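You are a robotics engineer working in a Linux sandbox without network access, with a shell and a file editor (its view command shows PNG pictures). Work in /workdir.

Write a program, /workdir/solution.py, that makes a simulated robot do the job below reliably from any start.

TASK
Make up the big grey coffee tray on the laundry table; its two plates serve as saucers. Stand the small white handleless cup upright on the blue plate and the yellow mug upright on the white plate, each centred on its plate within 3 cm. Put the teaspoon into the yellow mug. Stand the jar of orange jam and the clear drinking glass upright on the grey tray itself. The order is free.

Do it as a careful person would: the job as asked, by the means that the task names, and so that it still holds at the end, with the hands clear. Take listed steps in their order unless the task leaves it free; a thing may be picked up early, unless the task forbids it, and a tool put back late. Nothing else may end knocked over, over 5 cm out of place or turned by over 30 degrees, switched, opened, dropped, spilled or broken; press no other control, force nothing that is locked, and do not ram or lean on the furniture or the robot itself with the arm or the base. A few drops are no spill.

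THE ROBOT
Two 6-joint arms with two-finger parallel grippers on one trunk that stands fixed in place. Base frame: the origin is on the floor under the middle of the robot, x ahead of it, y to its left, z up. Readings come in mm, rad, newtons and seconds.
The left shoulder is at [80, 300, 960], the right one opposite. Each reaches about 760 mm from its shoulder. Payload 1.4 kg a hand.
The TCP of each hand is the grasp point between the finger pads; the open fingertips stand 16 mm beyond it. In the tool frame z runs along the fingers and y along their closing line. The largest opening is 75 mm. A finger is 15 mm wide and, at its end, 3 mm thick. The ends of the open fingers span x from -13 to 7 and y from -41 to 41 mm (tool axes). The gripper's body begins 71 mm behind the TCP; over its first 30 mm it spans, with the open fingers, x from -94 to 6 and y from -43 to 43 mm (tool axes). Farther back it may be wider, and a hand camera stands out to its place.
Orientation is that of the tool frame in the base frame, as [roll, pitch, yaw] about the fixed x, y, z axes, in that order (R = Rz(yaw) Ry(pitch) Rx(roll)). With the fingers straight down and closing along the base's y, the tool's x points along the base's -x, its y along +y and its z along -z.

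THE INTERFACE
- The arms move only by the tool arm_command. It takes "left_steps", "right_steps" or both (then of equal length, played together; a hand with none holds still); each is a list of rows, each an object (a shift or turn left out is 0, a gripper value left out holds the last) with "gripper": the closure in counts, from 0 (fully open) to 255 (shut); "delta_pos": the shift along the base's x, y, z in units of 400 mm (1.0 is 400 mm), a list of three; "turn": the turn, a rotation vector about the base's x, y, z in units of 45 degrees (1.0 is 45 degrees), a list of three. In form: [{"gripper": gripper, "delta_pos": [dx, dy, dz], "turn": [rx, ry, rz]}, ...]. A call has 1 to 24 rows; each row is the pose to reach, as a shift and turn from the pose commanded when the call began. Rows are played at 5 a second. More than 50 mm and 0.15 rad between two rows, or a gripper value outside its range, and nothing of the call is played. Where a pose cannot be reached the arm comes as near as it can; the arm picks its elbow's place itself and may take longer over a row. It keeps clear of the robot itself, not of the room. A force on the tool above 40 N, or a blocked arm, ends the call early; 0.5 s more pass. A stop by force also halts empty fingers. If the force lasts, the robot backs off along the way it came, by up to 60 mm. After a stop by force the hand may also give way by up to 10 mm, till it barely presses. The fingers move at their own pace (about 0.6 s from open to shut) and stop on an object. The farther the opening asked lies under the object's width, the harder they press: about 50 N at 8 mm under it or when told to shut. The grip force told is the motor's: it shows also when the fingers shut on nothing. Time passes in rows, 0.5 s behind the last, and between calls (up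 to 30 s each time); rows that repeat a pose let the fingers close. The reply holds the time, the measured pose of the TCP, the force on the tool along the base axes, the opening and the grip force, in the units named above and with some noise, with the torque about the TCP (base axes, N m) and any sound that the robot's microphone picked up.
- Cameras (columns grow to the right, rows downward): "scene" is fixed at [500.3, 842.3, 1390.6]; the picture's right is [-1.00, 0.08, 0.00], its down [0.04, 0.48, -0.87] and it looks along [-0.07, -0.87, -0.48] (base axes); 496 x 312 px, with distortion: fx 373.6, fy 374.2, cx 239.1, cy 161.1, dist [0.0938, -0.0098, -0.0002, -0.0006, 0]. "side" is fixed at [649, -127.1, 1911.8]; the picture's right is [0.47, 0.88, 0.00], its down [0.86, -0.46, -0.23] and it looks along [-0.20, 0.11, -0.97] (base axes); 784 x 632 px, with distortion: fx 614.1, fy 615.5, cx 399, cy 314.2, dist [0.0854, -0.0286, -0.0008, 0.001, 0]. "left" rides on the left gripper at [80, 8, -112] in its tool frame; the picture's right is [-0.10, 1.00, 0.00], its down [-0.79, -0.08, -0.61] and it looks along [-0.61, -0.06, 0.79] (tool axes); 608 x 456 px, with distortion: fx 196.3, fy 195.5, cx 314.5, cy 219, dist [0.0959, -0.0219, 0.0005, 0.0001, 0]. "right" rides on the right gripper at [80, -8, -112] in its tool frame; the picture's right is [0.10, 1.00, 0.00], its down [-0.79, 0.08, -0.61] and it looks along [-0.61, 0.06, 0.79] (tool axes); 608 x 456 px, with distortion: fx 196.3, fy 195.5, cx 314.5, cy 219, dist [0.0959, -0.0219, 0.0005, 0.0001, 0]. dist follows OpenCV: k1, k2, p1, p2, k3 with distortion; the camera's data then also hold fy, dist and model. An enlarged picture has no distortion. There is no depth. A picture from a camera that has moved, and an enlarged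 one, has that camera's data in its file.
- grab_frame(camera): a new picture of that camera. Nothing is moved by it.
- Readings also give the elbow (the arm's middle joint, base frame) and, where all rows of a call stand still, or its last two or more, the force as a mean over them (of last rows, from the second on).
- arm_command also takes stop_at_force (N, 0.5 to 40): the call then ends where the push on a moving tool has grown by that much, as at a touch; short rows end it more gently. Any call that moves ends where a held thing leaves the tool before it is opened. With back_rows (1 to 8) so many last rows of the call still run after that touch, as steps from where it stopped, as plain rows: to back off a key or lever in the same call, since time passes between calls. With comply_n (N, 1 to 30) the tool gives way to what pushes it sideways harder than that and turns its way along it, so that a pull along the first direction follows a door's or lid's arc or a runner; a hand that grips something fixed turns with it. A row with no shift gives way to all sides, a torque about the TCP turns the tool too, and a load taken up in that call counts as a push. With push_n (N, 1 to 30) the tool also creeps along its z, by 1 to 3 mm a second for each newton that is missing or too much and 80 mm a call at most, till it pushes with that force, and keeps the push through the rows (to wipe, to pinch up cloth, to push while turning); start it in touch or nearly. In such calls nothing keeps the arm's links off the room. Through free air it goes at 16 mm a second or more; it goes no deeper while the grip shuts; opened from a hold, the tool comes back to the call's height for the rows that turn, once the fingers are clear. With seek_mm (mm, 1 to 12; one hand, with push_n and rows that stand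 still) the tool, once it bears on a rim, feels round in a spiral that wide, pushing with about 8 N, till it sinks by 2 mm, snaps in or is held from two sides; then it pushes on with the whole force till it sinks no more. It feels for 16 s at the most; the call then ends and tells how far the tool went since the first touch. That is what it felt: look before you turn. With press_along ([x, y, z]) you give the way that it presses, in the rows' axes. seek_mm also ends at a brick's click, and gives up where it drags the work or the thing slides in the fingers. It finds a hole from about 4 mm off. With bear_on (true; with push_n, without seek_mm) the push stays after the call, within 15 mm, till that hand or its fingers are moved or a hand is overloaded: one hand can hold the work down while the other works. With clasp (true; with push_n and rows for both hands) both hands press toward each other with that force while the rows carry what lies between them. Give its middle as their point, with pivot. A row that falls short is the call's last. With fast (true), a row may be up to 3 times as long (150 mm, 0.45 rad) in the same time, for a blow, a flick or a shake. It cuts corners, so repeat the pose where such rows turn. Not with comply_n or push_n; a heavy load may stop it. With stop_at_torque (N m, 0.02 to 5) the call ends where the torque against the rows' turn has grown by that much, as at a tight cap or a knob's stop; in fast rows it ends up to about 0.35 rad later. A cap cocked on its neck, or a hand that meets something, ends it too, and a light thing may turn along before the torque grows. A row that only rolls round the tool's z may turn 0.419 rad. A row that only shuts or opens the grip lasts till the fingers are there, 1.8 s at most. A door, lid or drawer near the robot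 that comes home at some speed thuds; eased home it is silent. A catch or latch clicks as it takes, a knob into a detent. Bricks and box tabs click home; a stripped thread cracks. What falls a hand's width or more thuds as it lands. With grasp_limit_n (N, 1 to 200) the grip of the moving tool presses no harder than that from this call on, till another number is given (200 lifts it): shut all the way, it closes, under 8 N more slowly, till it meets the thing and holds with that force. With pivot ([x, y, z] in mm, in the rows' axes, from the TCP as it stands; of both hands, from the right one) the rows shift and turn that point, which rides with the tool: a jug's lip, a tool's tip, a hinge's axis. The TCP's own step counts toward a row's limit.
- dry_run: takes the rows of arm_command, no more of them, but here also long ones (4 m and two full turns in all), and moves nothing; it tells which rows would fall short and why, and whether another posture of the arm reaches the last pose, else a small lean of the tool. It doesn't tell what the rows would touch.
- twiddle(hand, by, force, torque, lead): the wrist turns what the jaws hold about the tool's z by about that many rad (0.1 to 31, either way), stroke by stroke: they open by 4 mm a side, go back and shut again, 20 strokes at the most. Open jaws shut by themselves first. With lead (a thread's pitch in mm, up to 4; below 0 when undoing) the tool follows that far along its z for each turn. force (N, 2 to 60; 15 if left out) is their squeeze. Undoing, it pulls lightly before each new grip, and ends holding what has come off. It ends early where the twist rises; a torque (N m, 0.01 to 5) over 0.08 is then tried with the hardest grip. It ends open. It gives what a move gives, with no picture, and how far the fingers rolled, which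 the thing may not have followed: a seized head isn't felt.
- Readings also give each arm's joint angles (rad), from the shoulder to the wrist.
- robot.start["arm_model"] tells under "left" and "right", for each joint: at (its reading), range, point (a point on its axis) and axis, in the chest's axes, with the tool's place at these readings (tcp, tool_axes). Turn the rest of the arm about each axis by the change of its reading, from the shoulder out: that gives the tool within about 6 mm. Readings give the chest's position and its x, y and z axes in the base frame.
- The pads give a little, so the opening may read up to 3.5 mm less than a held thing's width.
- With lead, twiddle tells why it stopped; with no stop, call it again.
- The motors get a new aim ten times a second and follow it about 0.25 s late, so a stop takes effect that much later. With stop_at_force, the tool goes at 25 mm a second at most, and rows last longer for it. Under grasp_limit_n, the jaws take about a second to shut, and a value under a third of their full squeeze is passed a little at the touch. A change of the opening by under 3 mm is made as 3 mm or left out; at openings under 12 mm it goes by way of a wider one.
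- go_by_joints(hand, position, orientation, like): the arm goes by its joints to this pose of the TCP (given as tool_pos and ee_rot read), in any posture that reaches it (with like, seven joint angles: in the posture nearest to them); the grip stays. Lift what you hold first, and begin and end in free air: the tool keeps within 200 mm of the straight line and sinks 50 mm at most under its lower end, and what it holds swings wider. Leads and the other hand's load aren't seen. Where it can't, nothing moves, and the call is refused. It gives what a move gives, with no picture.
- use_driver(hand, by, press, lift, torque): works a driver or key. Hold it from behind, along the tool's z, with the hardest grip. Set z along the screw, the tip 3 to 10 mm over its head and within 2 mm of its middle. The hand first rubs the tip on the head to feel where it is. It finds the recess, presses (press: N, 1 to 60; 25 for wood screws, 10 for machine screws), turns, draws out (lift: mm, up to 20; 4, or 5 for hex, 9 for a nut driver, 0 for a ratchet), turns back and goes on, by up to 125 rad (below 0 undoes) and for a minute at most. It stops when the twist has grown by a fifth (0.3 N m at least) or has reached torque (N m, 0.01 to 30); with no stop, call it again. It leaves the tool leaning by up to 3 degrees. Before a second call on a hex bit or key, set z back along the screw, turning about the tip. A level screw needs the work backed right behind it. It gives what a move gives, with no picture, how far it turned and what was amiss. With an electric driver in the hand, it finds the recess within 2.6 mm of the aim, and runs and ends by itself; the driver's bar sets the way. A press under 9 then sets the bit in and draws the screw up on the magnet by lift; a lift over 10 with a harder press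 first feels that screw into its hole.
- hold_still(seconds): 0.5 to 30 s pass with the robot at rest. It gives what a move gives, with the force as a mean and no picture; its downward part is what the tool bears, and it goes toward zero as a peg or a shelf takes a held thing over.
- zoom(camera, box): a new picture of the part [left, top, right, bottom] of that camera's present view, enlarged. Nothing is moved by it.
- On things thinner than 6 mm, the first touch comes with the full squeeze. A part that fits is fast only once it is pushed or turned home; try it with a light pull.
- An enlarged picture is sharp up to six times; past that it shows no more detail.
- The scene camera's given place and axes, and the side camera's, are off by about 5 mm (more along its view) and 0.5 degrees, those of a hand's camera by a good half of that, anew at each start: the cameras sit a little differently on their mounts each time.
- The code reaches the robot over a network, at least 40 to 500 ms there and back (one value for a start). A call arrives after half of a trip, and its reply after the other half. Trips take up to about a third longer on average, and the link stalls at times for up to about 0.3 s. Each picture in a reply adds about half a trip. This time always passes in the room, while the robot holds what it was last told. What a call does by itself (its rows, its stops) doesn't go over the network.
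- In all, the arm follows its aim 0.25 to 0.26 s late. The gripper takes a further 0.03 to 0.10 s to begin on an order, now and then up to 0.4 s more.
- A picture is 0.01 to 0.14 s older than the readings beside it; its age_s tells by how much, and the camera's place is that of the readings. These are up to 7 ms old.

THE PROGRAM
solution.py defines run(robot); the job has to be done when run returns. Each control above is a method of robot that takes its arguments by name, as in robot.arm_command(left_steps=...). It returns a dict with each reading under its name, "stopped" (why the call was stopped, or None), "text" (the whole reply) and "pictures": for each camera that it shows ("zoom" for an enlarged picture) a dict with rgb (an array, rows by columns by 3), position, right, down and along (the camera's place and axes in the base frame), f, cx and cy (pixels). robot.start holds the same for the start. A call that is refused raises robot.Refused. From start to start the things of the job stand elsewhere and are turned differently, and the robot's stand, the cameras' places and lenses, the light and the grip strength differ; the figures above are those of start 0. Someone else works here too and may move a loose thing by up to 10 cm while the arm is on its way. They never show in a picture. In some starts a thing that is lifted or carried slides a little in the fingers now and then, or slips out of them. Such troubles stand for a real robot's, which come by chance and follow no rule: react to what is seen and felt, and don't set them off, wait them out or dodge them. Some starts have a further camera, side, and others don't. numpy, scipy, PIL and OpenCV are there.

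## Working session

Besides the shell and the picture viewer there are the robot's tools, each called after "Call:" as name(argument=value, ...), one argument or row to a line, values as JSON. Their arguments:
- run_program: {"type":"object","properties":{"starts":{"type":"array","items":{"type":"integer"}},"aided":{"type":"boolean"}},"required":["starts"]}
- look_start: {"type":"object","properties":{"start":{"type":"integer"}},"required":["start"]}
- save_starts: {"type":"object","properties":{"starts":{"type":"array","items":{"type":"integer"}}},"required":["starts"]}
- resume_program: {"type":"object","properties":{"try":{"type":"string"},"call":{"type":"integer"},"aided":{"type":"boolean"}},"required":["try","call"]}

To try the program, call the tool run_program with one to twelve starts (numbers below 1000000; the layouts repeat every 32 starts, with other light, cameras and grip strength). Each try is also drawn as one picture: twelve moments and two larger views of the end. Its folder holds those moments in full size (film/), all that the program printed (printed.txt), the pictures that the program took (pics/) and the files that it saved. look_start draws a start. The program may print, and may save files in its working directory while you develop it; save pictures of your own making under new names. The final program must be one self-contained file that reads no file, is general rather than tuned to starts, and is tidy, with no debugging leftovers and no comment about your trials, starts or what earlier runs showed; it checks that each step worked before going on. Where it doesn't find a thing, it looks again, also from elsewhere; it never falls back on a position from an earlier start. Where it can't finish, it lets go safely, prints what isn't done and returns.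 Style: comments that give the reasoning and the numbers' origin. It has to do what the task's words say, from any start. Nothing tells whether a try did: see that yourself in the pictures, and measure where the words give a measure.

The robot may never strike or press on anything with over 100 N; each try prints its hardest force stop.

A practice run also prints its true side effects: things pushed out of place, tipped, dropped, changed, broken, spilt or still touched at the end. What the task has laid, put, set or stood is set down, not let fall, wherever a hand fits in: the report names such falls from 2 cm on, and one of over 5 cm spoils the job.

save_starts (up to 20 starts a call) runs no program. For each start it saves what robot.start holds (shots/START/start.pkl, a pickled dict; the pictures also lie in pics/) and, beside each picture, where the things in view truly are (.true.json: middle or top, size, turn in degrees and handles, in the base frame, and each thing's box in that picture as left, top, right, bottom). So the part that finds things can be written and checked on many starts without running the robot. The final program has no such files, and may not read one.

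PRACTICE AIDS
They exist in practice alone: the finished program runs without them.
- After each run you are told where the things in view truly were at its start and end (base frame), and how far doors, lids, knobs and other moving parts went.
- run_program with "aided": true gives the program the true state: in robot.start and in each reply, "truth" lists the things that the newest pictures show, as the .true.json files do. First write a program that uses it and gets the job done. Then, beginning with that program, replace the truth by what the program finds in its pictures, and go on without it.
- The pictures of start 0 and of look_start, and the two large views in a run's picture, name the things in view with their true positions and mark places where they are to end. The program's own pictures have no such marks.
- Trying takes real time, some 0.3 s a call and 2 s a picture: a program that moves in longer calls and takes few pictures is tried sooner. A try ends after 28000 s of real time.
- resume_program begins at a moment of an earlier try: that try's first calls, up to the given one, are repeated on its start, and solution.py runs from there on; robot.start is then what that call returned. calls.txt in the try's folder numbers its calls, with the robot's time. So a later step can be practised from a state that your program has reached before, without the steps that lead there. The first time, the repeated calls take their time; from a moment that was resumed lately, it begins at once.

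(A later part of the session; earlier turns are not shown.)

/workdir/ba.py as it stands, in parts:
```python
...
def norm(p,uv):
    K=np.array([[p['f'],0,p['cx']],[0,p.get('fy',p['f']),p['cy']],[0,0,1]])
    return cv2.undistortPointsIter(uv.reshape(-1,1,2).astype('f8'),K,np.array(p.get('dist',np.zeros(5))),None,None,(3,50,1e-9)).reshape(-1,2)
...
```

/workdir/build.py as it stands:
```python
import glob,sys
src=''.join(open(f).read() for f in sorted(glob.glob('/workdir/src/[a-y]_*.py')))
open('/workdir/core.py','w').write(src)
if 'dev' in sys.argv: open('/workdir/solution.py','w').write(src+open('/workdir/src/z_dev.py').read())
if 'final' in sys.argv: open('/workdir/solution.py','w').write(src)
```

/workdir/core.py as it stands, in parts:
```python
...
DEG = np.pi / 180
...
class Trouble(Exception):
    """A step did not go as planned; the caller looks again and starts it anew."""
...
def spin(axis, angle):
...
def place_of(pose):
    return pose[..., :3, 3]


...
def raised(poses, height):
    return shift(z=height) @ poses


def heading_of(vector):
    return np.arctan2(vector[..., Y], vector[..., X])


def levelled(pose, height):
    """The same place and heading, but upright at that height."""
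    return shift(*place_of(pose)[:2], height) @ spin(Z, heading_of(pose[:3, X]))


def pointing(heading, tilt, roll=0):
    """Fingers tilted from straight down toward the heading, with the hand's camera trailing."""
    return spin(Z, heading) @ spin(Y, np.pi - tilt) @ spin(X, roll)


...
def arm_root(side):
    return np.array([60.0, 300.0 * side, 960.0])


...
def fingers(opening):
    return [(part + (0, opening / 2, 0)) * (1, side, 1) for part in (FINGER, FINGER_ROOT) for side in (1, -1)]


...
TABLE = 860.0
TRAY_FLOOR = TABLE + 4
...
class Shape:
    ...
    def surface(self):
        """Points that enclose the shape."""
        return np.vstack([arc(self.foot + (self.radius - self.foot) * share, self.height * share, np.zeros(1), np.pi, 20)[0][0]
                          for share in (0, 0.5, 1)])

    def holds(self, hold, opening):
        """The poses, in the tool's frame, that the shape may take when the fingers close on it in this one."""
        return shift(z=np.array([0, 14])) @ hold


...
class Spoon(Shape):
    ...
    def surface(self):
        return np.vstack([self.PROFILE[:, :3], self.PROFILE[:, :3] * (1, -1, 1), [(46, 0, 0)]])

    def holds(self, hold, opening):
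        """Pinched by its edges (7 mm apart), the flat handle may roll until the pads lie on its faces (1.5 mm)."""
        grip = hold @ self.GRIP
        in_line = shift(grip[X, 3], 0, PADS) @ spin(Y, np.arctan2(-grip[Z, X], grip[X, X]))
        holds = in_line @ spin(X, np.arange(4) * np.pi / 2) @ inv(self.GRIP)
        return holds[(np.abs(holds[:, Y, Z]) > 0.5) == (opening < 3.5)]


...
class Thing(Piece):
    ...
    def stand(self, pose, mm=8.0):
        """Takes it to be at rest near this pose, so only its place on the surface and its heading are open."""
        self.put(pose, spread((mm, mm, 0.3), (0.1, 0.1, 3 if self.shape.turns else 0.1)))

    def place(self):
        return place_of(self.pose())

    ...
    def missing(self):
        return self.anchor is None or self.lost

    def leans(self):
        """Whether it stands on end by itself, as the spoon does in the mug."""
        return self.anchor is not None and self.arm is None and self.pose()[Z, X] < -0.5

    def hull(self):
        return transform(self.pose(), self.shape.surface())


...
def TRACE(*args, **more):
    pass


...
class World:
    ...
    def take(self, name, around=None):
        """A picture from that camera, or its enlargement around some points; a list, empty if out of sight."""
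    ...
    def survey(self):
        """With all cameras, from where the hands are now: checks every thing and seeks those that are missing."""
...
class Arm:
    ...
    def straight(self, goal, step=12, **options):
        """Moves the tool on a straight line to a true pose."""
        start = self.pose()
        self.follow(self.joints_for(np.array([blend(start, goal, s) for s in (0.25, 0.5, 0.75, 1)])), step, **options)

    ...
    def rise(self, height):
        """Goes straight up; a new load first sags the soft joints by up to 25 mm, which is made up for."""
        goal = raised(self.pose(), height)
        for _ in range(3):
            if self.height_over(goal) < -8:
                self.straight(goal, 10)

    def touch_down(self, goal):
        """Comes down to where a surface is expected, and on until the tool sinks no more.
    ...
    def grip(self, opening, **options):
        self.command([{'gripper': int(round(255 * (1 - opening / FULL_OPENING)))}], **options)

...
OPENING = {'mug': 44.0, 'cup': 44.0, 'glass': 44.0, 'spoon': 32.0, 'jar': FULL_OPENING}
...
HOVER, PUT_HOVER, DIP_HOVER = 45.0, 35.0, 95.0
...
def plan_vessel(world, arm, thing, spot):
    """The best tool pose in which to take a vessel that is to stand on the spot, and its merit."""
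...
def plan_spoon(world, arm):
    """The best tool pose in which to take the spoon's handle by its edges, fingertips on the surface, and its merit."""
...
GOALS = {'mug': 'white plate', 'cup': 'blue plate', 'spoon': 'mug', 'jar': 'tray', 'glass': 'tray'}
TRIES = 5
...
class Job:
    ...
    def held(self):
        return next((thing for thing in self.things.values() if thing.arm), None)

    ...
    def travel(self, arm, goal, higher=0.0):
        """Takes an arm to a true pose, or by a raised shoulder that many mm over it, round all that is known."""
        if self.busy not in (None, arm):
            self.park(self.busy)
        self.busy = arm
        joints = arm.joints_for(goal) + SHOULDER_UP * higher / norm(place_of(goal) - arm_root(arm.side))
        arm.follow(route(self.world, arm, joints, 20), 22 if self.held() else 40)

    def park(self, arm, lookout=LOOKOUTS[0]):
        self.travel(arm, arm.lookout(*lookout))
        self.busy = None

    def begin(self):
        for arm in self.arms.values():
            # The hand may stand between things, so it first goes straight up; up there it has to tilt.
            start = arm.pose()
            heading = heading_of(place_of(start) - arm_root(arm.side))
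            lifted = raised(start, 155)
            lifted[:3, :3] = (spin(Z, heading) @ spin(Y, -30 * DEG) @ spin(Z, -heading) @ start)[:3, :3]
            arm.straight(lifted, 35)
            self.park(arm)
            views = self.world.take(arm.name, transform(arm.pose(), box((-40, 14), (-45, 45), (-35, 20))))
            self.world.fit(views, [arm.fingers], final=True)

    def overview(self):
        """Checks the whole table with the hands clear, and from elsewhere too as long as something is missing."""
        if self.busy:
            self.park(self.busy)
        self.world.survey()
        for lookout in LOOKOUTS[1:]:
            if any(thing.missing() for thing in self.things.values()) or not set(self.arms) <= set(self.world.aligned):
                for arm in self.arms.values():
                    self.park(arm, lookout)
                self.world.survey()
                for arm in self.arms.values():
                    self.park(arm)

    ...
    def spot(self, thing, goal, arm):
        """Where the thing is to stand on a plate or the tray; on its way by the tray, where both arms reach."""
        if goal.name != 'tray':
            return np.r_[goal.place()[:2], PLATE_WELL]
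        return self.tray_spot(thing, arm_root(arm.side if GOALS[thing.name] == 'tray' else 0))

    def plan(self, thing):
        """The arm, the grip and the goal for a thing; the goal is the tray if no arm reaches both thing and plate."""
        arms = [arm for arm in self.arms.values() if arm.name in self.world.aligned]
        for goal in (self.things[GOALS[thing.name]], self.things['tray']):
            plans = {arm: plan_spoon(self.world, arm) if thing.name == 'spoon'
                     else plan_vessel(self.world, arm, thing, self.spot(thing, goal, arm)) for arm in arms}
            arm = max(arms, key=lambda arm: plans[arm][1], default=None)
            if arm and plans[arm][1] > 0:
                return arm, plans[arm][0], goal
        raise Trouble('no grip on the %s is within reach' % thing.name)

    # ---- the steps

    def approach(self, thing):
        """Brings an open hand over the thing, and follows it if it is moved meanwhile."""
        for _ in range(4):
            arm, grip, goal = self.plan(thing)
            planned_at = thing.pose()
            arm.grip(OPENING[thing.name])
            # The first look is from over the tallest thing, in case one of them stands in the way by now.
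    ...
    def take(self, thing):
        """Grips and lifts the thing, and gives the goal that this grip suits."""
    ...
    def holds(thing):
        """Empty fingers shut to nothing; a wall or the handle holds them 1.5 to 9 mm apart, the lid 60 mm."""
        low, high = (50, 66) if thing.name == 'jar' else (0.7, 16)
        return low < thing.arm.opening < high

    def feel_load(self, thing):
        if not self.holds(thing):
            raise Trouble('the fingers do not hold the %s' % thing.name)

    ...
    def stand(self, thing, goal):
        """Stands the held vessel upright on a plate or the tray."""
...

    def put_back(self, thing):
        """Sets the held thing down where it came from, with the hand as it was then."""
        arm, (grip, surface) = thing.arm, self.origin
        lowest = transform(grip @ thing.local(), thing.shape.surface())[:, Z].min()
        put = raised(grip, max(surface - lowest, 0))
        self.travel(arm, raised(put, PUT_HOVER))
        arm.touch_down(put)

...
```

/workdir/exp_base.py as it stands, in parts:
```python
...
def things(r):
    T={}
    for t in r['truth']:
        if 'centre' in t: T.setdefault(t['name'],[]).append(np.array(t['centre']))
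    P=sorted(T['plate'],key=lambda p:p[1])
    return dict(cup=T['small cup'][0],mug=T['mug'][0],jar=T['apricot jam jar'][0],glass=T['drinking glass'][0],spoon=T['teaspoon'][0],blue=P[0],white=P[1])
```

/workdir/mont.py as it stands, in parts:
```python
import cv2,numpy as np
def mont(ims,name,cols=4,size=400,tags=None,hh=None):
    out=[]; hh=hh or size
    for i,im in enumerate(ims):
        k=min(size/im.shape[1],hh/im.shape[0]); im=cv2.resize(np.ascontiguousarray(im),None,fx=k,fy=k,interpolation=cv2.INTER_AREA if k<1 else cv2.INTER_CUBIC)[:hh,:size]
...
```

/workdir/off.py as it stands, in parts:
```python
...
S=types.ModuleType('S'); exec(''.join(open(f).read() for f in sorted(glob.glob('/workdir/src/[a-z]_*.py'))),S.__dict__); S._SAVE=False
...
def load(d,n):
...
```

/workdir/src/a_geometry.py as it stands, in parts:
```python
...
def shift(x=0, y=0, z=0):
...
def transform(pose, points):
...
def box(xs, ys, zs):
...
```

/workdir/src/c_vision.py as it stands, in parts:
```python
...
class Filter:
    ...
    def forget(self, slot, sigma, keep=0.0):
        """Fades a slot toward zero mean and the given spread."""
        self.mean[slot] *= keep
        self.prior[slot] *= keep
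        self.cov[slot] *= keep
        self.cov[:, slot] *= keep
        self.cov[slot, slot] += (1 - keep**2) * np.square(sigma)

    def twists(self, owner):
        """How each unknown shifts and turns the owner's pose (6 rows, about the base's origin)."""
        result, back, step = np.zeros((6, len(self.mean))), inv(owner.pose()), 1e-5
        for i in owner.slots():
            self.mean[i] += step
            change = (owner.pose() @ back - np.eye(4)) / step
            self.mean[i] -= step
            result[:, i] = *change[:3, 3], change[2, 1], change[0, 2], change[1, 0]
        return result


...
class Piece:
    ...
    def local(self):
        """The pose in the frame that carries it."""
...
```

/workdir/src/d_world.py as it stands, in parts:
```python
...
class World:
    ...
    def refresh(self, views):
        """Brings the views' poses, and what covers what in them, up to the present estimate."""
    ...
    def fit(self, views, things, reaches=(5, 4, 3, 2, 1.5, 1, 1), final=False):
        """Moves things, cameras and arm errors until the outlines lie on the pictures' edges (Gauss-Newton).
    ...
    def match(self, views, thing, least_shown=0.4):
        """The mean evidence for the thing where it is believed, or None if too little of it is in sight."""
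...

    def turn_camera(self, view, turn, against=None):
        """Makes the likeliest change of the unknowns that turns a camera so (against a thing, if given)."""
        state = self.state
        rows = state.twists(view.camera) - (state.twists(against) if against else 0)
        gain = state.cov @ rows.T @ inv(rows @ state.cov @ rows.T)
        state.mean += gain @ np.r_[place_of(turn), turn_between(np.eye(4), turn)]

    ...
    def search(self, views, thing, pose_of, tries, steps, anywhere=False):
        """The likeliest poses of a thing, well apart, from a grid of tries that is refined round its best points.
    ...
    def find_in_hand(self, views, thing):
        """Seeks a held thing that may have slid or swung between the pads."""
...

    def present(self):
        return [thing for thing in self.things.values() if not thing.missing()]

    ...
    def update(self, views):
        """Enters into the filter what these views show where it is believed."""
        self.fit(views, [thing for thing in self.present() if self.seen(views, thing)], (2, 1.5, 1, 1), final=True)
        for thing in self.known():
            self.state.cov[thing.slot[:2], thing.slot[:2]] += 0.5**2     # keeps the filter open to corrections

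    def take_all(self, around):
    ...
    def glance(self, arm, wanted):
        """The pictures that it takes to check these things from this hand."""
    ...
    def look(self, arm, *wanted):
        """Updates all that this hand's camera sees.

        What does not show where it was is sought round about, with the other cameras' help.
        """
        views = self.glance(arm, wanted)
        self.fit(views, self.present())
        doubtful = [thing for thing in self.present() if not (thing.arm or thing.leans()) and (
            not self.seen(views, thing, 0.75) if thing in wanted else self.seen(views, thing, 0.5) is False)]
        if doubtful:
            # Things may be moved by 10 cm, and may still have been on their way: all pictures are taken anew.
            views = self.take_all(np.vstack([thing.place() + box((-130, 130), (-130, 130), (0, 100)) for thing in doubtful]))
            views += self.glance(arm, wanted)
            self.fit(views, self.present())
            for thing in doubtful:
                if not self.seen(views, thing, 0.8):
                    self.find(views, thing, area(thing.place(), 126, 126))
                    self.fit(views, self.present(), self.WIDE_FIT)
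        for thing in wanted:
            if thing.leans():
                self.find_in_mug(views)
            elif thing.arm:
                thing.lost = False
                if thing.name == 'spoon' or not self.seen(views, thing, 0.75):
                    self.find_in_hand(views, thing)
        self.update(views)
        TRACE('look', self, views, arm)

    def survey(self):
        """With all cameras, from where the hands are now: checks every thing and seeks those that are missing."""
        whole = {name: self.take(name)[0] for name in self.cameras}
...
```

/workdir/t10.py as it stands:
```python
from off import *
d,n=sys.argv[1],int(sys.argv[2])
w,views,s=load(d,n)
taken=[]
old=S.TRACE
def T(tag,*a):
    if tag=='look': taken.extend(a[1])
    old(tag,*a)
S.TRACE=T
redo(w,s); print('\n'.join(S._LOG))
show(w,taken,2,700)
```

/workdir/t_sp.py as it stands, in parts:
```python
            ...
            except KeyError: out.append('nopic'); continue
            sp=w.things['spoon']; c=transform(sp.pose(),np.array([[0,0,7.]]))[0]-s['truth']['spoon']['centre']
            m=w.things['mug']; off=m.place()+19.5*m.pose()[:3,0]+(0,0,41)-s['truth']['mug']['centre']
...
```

View /workdir/v/a.png

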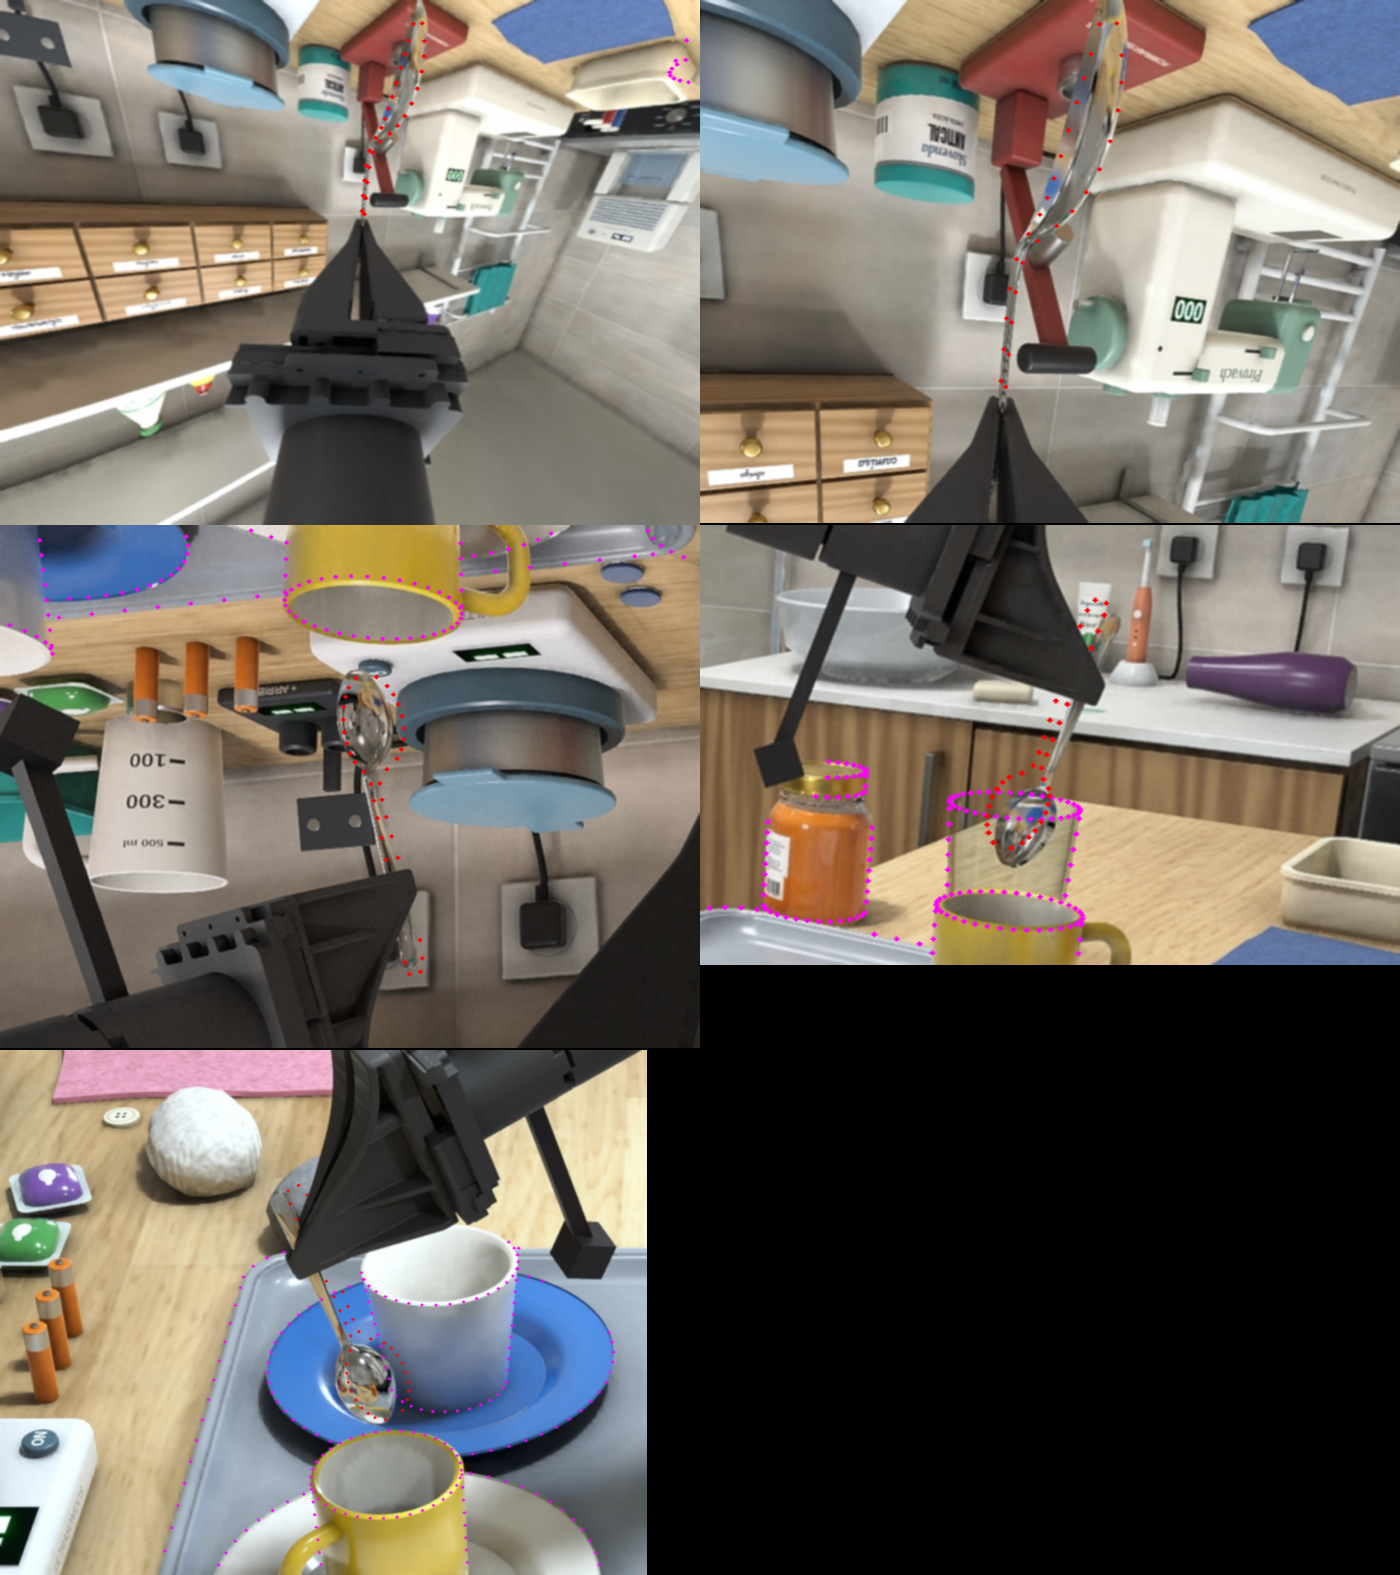

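```bash
cd /workdir && python3 t10.py runs/014_start6 19; grep "look#1[89]\|look#2[01]" runs/014_start6/trace.txt | sed 's/.*spoon/spoon/'
```

```text
best_of ['0.24', '0.26', '0.13', '0.14']
look#0 right n=5: blue 0.95; white 1.04; tray 0.96; mug 1.06[3,0,0]; cup 0.98[1,-1,0]; glass 0.79[2,-2,0]; spoon 1.00[1,-1,-2] HELD tilt 85.5(86) x[0.98, 0.02, 0.18] z[0.18, -0.0, -0.98] at [28.0, 0.0, 20.0]
spoon 1.14[2,-1,0] HELD tilt 2.3(1) x[0.98, 0.03, 0.18] z[0.18, -0.04, -0.98] at [30.0, 0.0, 18.0]
spoon 0.87[2,-1,-5] HELD tilt 85.3(86) x[0.98, 0.01, 0.17] z[0.18, -0.01, -0.98] at [29.0, 0.0, 21.0]
spoon 0.97[2,-1,-2] HELD tilt 87.6(88) x[0.98, 0.0, 0.18] z[0.18, -0.04, -0.98] at [29.0, 1.0, 21.0]
spoon 0.55[3,1,-2] HELD tilt 87.5(88) x[0.98, 0.0, 0.18] z[0.18, -0.04, -0.98] at [29.0, 1.0, 21.0]
```

View /workdir/v/a.png

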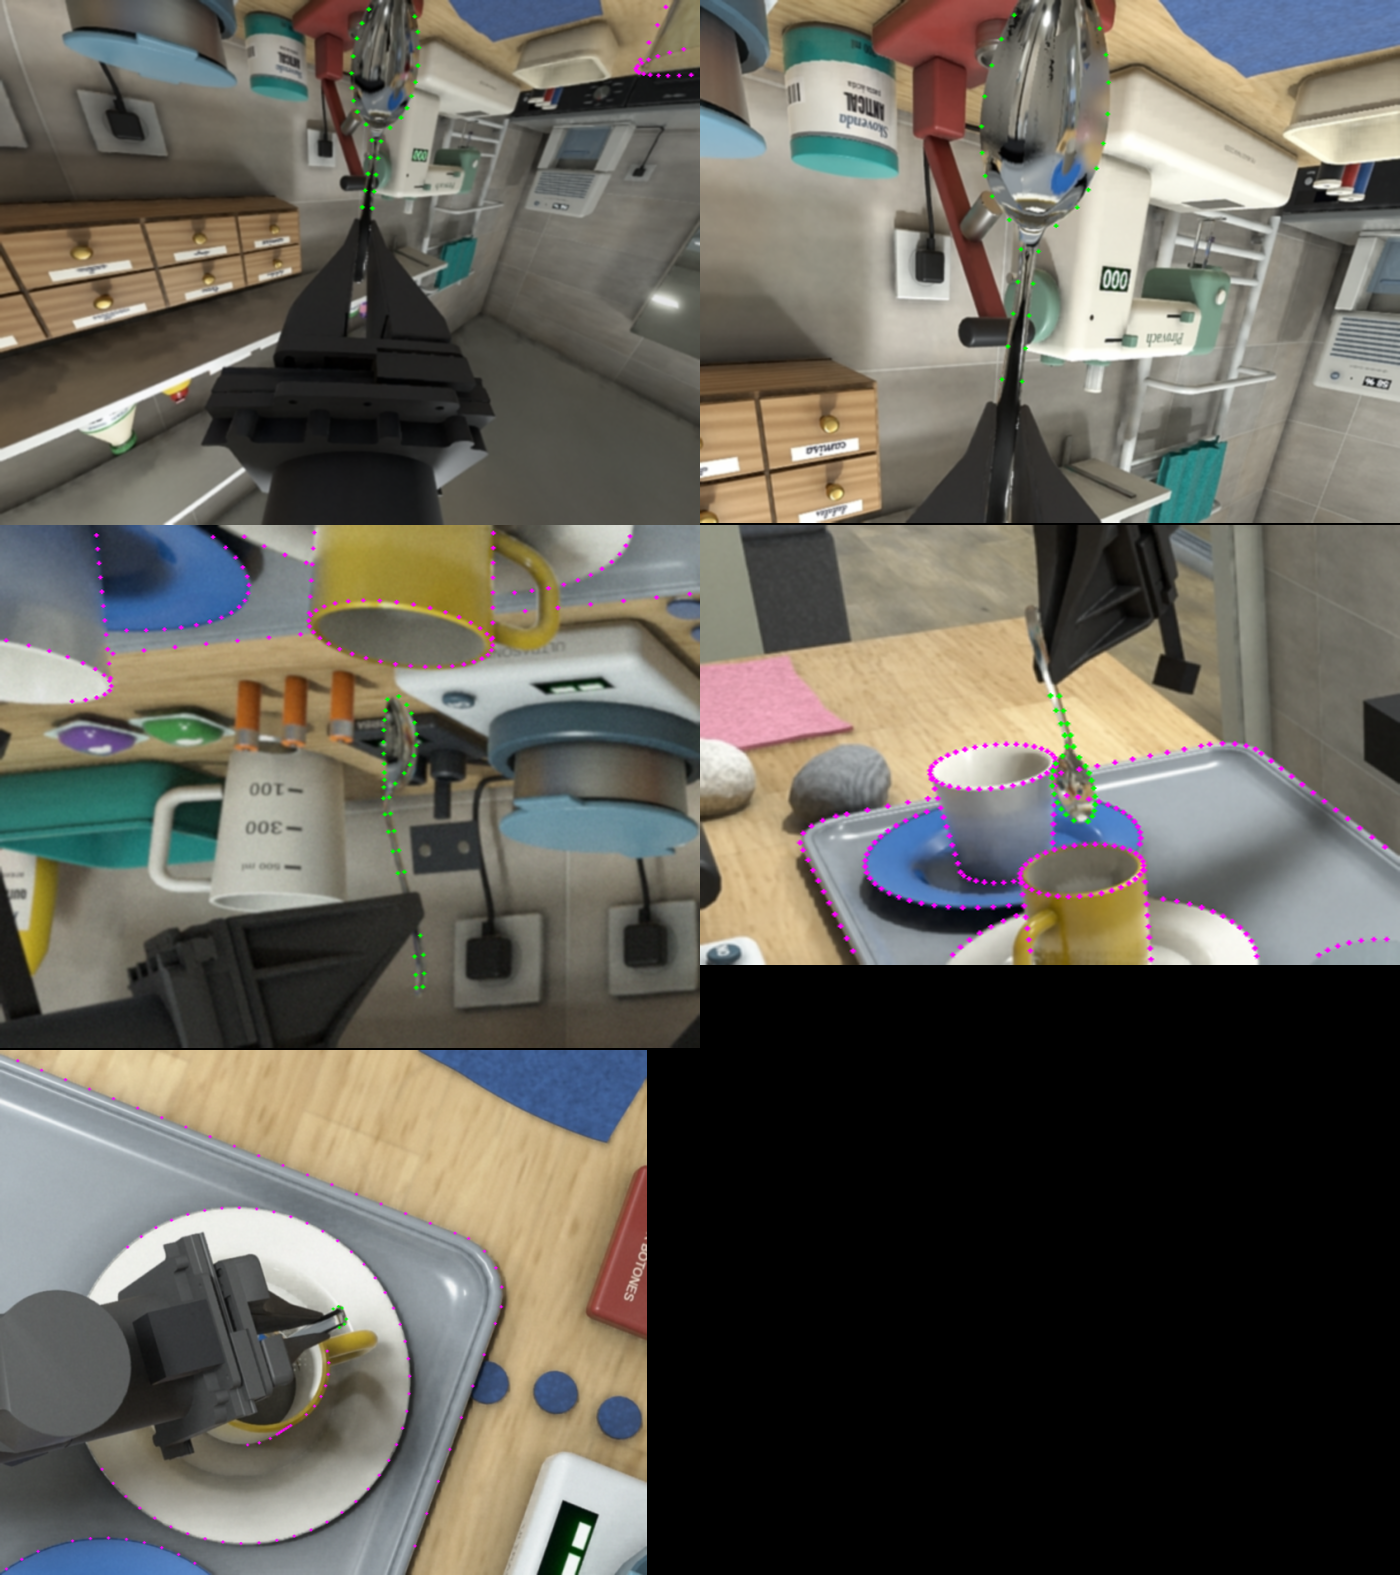

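```bash
cd /workdir && python3 - <<'E'
import re
p='src/d_world.py'; s=open(p).read()
s=s.replace('''    def present(self):
''','''    def find_hand(self, views, thing):
        """Finds a hand by its load in the other cameras: where its own sees no known thing, it may be 2 cm off."""
        own = [view for view in views if view.camera is thing.arm.camera]
        pose, offsets = thing.pose(), box(*[np.arange(-18, 19, 6)] * 3)
        found = self.search([view for view in views if view not in own], thing,
                            lambda *offset: shift(*offset) @ pose, offsets, (6, 6, 6))
        self.turn_camera(own[0], found[0] @ inv(pose))

    def present(self):
''')
s=s.replace('''                    self.find_in_hand(views, thing)
        self.update(views)
''','''                    self.find_in_hand(views, thing)
                if thing.lost and any(view.camera is not arm.camera for view in views):
                    self.find_hand(views, thing)
                    self.find_in_hand(views, thing)
        self.update(views)
''')
s=s.replace('''    def turn_camera(self, view, turn, against=None):
        """Makes the likeliest change of the unknowns that turns a camera so (against a thing, if given)."""
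        state = self.state
        rows = state.twists(view.camera) - (state.twists(against) if against else 0)
''','''    def turn_camera(self, view, turn):
        """Makes the likeliest change of the unknowns that turns and shifts a camera so."""
        state = self.state
        rows = state.twists(view.camera)
''')
open(p,'w').write(s)
p='t_sp.py'; s=open(p).read()
s=s.replace("            sp=w.things['spoon'];","            w.refresh(views); sp=w.things['spoon'];")
open(p,'w').write(s)
E
grep -n "against" src/*.py; python3 t_sp.py '014_start[3-7]' '015*'
```

```text
src/b_shapes.py:136:        return 100 * (view.hue[..., 1] - view.hue[..., 0])     # grey against wood, lit or shaded
014_start3 w1.5 #19 1.00[1,-2,1] #20 0.89[1,-2,0] #21 0.85[2,-1,0] #22 0.63[2,-3,2] #23M 0.71[5,-2,0]
014_start4 w7.2 #18 1.10[5,1,1] #19 0.93[5,-1,0] #20 1.05[5,0,0] #21 1.10[4,-1,-3] #22M 1.04[4,-1,-2]
014_start5 w6.7 #18 0.94[-1,-2,2] #19 0.91[1,-2,0] #20 0.72[1,-2,1] #21 0.00![2,-3,4] #22M 1.16[-1,-2,-1]
014_start6 w6.8 #18 1.10[-1,0,2] #19 1.00[-1,0,-2] #20 1.03[-1,0,-1] #21 0.79[0,0,-2] #22M 1.04[-1,-2,0]
015_start10 w6.8 #19 1.14[23,24,2] #20 1.10[23,23,-1] #21 1.08[22,23,0] #22 0.96[24,23,2] #23M 0.91[23,21,0]
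015_start11 w1.6 #19 0.91[1,0,0] #20 1.06[0,0,0] #21 1.03[1,-1,0] #22 0.89[0,-1,1] #23M 1.05[0,-3,-1]
015_start12 w1.5 #18 1.01[1,-2,1] #19 1.02[0,-2,0] #20 1.07[0,-1,0] #21 1.04[0,-1,0] #22 0.98[1,-1,1] #23 0.98[0,-2,0]
015_start13 w7.0 #18 1.04[-1,-2,0] #19 1.10[0,-1,-1] #20 1.00[0,-2,-1] #21 0.00[0,-5,-10] #22M 1.17[0,-3,-2]
015_start14 w7.0 #18 1.08[-1,-1,1] #19 1.02[0,-2,0] #20 0.98[1,-2,-2] #21 0.97[0,-4,1] #22M 1.06[0,-2,-2]
015_start15 w1.4 #18 0.95[-1,-2,1] #19 0.92[-2,-2,-1] #20 0.95[-1,-2,1] #21 1.06[-1,-1,0] #22M 0.70[1,-2,-2]
015_start2 w7.2 #18 1.13[-3,2,1] #19 1.08[-2,3,0] #20 1.08[-1,2,0] #21 0.94[-2,2,-1] #22M 1.04[-2,1,-1]
015_start7 w1.8 #18 0.96[3,-3,2] #19 0.24![-5,4,6] #20 0.94[2,-3,0] #21 1.02[3,-4,0] #22 0.84[2,-4,0] #23M 0.69[5,-3,0]
015_start8 w7.1 #18 1.11[1,1,1] #19 1.05[2,0,0] #20 1.13[2,0,0] #21 1.05[2,-1,-1] #22M 1.02[2,-2,-2]
015_start9 w7.1 #18 1.21[-1,1,1] #19 1.17[0,0,0] #20 1.10[0,-1,-1] #21 1.07[0,0,0] #22M 0.93[0,-1,-1]
```

```bash
cd /workdir && cat > t11.py <<'E'
from off import *
d,n=sys.argv[1],int(sys.argv[2])
w,views,s=load(d,n)
sp=w.things['spoon']; arm=sp.arm
def st(t,vs): 
    print(t,'local',sp.local()[:3,3].round(1),sp.local()[:3,0].round(2),'err',(transform(sp.pose(),np.array([[0,0,7.]]))[0]-s['truth']['spoon']['centre']).round(1),[ (lambda m:None if m is None else round(m/.26,2))(w.match([v],sp,.25)) for v in vs])
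vs=w.glance(arm,[sp]); w.refresh(vs); st('start',vs)
w.fit(vs,w.present()); st('prefit',vs)
w.find_in_hand(vs,sp); w.refresh(vs); st('in hand',vs)
w.find_hand(vs,sp); w.refresh(vs); st('hand',vs)
w.find_in_hand(vs,sp); w.refresh(vs); st('in hand',vs)
print(S._LOG)
E
python3 t11.py runs/015_start7 19
```

```text
start local [27.5  9.6  7.9] [0.99 0.16 0.04] err [-7.4  5.   6.3] [np.float64(0.69), np.float64(0.47), np.float64(0.06), np.float64(0.1), np.float64(0.03)]
prefit local [27.5  9.6  9. ] [0.99 0.14 0.04] err [-5.3  4.5  5.6] [np.float64(0.7), np.float64(0.8), np.float64(0.17), np.float64(0.17), np.float64(0.03)]
in hand local [27.5  9.6  9. ] [0.99 0.14 0.04] err [-5.3  4.5  5.6] [np.float64(0.7), np.float64(0.8), np.float64(0.17), np.float64(0.17), np.float64(0.03)]
hand local [27.5  9.6  9. ] [0.99 0.14 0.04] err [-0.3 -0.8 -0.3] [np.float64(0.7), np.float64(0.83), np.float64(0.19), np.float64(0.72), np.float64(0.59)]
in hand local [27.5  9.6  9. ] [0.99 0.14 0.04] err [-0.3 -0.8 -0.3] [np.float64(0.7), np.float64(0.83), np.float64(0.19), np.float64(0.72), np.float64(0.59)]
["best_of ['0.10', '0.11', '0.15', '0.10']", "best_of ['0.13', '0.12', '0.12', '0.10']"]
```

```bash
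cd /workdir && python3 - <<'E'
p='src/d_world.py'; s=open(p).read()
s=s.replace('''        self.turn_camera(own[0], found[0] @ inv(pose))
''','''        self.state.loosen(thing.arm.left_over[:3], 10)
        self.turn_camera(own[0], found[0] @ inv(pose))
''')
s=s.replace('''            self.state.cov[thing.slot[:2], thing.slot[:2]] += 0.5**2     # keeps the filter open to corrections
''','''            self.state.loosen(thing.slot[:2], 0.5)     # keeps the filter open to corrections
''')
open(p,'w').write(s)
p='src/c_vision.py'; s=open(p).read()
s=s.replace('''    def twists(self, owner):
''','''    def loosen(self, slot, sigma):
        self.cov[slot, slot] += np.square(sigma)

    def twists(self, owner):
''')
s=s.replace('''        self.cov[slot, slot] += (1 - keep**2) * np.square(sigma)
''','''        self.loosen(slot, np.sqrt(1 - keep**2) * sigma)
''')
open(p,'w').write(s)
E
python3 t11.py runs/015_start7 19
```

```text
start local [27.5  9.6  7.9] [0.99 0.16 0.04] err [-7.4  5.   6.3] [np.float64(0.69), np.float64(0.47), np.float64(0.06), np.float64(0.1), np.float64(0.03)]
prefit local [27.5  9.6  9. ] [0.99 0.14 0.04] err [-5.3  4.5  5.6] [np.float64(0.7), np.float64(0.8), np.float64(0.17), np.float64(0.17), np.float64(0.03)]
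in hand local [27.5  9.6  9. ] [0.99 0.14 0.04] err [-5.3  4.5  5.6] [np.float64(0.7), np.float64(0.8), np.float64(0.17), np.float64(0.17), np.float64(0.03)]
hand local [27.5  9.6  9. ] [0.99 0.14 0.04] err [-1.3 -1.5 -0.4] [np.float64(0.7), np.float64(0.8), np.float64(0.79), np.float64(0.78), np.float64(0.75)]
in hand local [27.6  9.4 10.1] [0.99 0.16 0.03] err [ 0.1 -1.8 -1.3] [np.float64(0.75), np.float64(0.87), np.float64(0.73), np.float64(0.97), np.float64(0.96)]
["best_of ['0.10', '0.11', '0.15', '0.10']", "best_of ['0.22', '0.22', '0.20', '0.15']"]
```

```bash
cd /workdir && grep -n "loosen" src/*.py && python3 - <<'E'
p='src/g_job.py'; s=open(p).read()

old=s[s.index("    def begin(self):"):s.index("    def overview(self):")]
new='''    def wake(self, arm):
        """Lifts a hand off the table, where it may stand between things, and checks its camera by its fingers."""
        x, y, _ = place_of(arm.pose())
        heading = heading_of((x, y, 0) - arm_root(arm.side))
        # Straight up, until the fingers are over all things; up there the wrist reaches only tilted outward.
        arm.straight(shift(x, y, TABLE + 180) @ pointing(heading, 30 * DEG) @ spin(Z, heading), 35)
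        self.park(arm)
        views = self.world.take(arm.name, transform(arm.pose(), box((-40, 14), (-45, 45), (-35, 20))))
        self.world.fit(views, [arm.fingers], final=True)

'''
s=s.replace(old,new)

old=s[s.index("    def plan(self, thing):"):s.index("    # ---- the steps")]
new='''    def plan(self, thing):
        """The arm, the grip and the goal for a thing; the goal is the tray if no arm reaches both thing and plate."""
        arms = [arm for arm in self.arms.values() if arm.name in self.world.aligned]
        for name in [GOALS[thing.name]] + ['tray'] * GOALS[thing.name].endswith('plate'):
            goal = self.things[name]
            plans = {arm: plan_spoon(self.world, arm) if thing.name == 'spoon'
                     else plan_vessel(self.world, arm, thing, self.spot(thing, goal, arm)) for arm in arms}
            arm = max(arms, key=lambda arm: plans[arm][1], default=None)
            if arm and plans[arm][1] > 0:
                return arm, plans[arm][0], goal
        raise Trouble('no grip on the %s is within reach' % thing.name)

'''
s=s.replace(old,new)

old=s[s.index("    def put_back(self, thing):"):]
new='''    def move(self, thing):
        """Brings a thing to its goal; if that fails with the thing still in the fingers, it is tried once more."""
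        goal = self.take(thing)
        deliver = self.dip if thing.name == 'spoon' else self.stand
        if not self.attempt(deliver, thing, goal):
            self.feel_load(thing)
            thing.arm.rise(DIP_HOVER if thing.name == 'spoon' else PUT_HOVER)
            deliver(thing, goal)

    def put_back(self, thing):
        """Sets the held thing down where it came from, with the hand as it was then."""
        arm, (grip, surface) = thing.arm, self.origin
        arm.rise(PUT_HOVER)
        lowest = transform(grip @ thing.local(), thing.shape.surface())[:, Z].min()
        put = raised(grip, max(surface - lowest, 0))
        self.travel(arm, raised(put, PUT_HOVER))
        arm.touch_down(put)

    def put_down(self, thing):
        """Lowers the held thing where it is, onto whatever is there."""
        thing.arm.touch_down(raised(thing.arm.pose(), TABLE - thing.hull()[:, Z].min()))

    def clear_hands(self):
        """Lets go of what is still held, once it rests on something, and takes the hand out of the way."""
        thing = self.held()
        if thing:
            for lower in (self.put_back, self.put_back, self.put_down):
                if not self.holds(thing) or self.attempt(lower, thing):
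                    break
            thing.arm.grip(OPENING[thing.name])
            thing.stand(levelled(thing.pose(), TABLE))
            thing.lost = True
        if self.busy:
            self.busy.rise(np.clip(TABLE + 130 - self.busy.pose()[Z, 3], 0, HOVER))
            self.park(self.busy)

    # ---- the whole

    def attempt(self, step, *arguments, times=1):
        """Runs a step, again if need be, and tells whether it went through."""
        for _ in range(times):
            try:
                step(*arguments)
                return True
            except (Trouble, self.robot.Refused) as trouble:
                print('Trouble:', trouble)
                TRACE('TROUBLE', trouble)
        return False

    def is_done(self, name):
        thing, goal = self.things[name], self.things[GOALS[name]]
        if thing.missing() or goal.missing() or thing.arm:
            return False
        if goal.name == 'tray':
            return abs(thing.place()[Z] - TRAY_FLOOR) < 2
        off_centre = norm(thing.place()[:2] - goal.place()[:2])
        if name == 'spoon':
            return thing.leans() and off_centre < goal.shape.radius
        return off_centre < 20      # 30 mm are allowed

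    def next_thing(self, tries):
        for name, goal in GOALS.items():
            found = not (self.things[name].missing() or self.things[goal].missing())
            if found and tries[name] < TRIES and not self.is_done(name):
                return self.things[name]
        return None

    def do(self):
        """Works on until a look at the whole table, with the hands clear, shows nothing left that could be tried."""
        tries = dict.fromkeys(GOALS, 0)
        for arm in self.arms.values():
            self.attempt(self.wake, arm, times=3)
        while True:
            self.attempt(self.clear_hands, times=3)
            self.attempt(self.overview, times=2)
            if self.held() or not self.next_thing(tries):
                break
            while thing := self.next_thing(tries):
                tries[thing.name] += 1
                if not self.attempt(self.move, thing):
                    break
        left = ['the %s (%s)' % item for item in GOALS.items() if not self.is_done(item[0])]
        print('Not done: ' + ', '.join(left) if left else 'The tray is made up.')


def run(robot):
    Job(robot).do()
'''
s=s.replace(old,new)

s=s.replace('''        if self.busy:
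            self.park(self.busy)
        self.world.survey()
        for lookout''','''        self.world.survey()
        for lookout''')
s=s.replace('''        low, high = (50, 66) if thing.name == 'jar' else (0.7, 16)
        return low < thing.arm.opening < high
''','''        low, high = (50, 66) if thing.name == 'jar' else (0.7, 16)
        return thing.arm is not None and low < thing.arm.opening < high
''')
open(p,'w').write(s)
E
python3 --version; python3 build.py dev; python3 - <<'E'
import sys; sys.path.insert(0,'/workdir')
from core import *
for h in (0.0,0.5,-0.4):
    a=spin(Z,h)@spin(Y,-30*DEG)@spin(Z,-h)@pointing(0,0)
    b=pointing(h,30*DEG)@spin(Z,h)
    print(np.abs(a-b).max())
E
```

```text
src/c_vision.py:27:        self.loosen(slot, np.sqrt(1 - keep**2) * sigma)
src/c_vision.py:29:    def loosen(self, slot, sigma):
src/d_world.py:282:        self.state.loosen(thing.arm.left_over[:3], 10)
src/d_world.py:297:            self.state.loosen(thing.slot[:2], 0.5)     # keeps the filter open to corrections
Python 3.13.15
1.1102230246251565e-16
1.1102230246251565e-16
1.1102230246251565e-16
```

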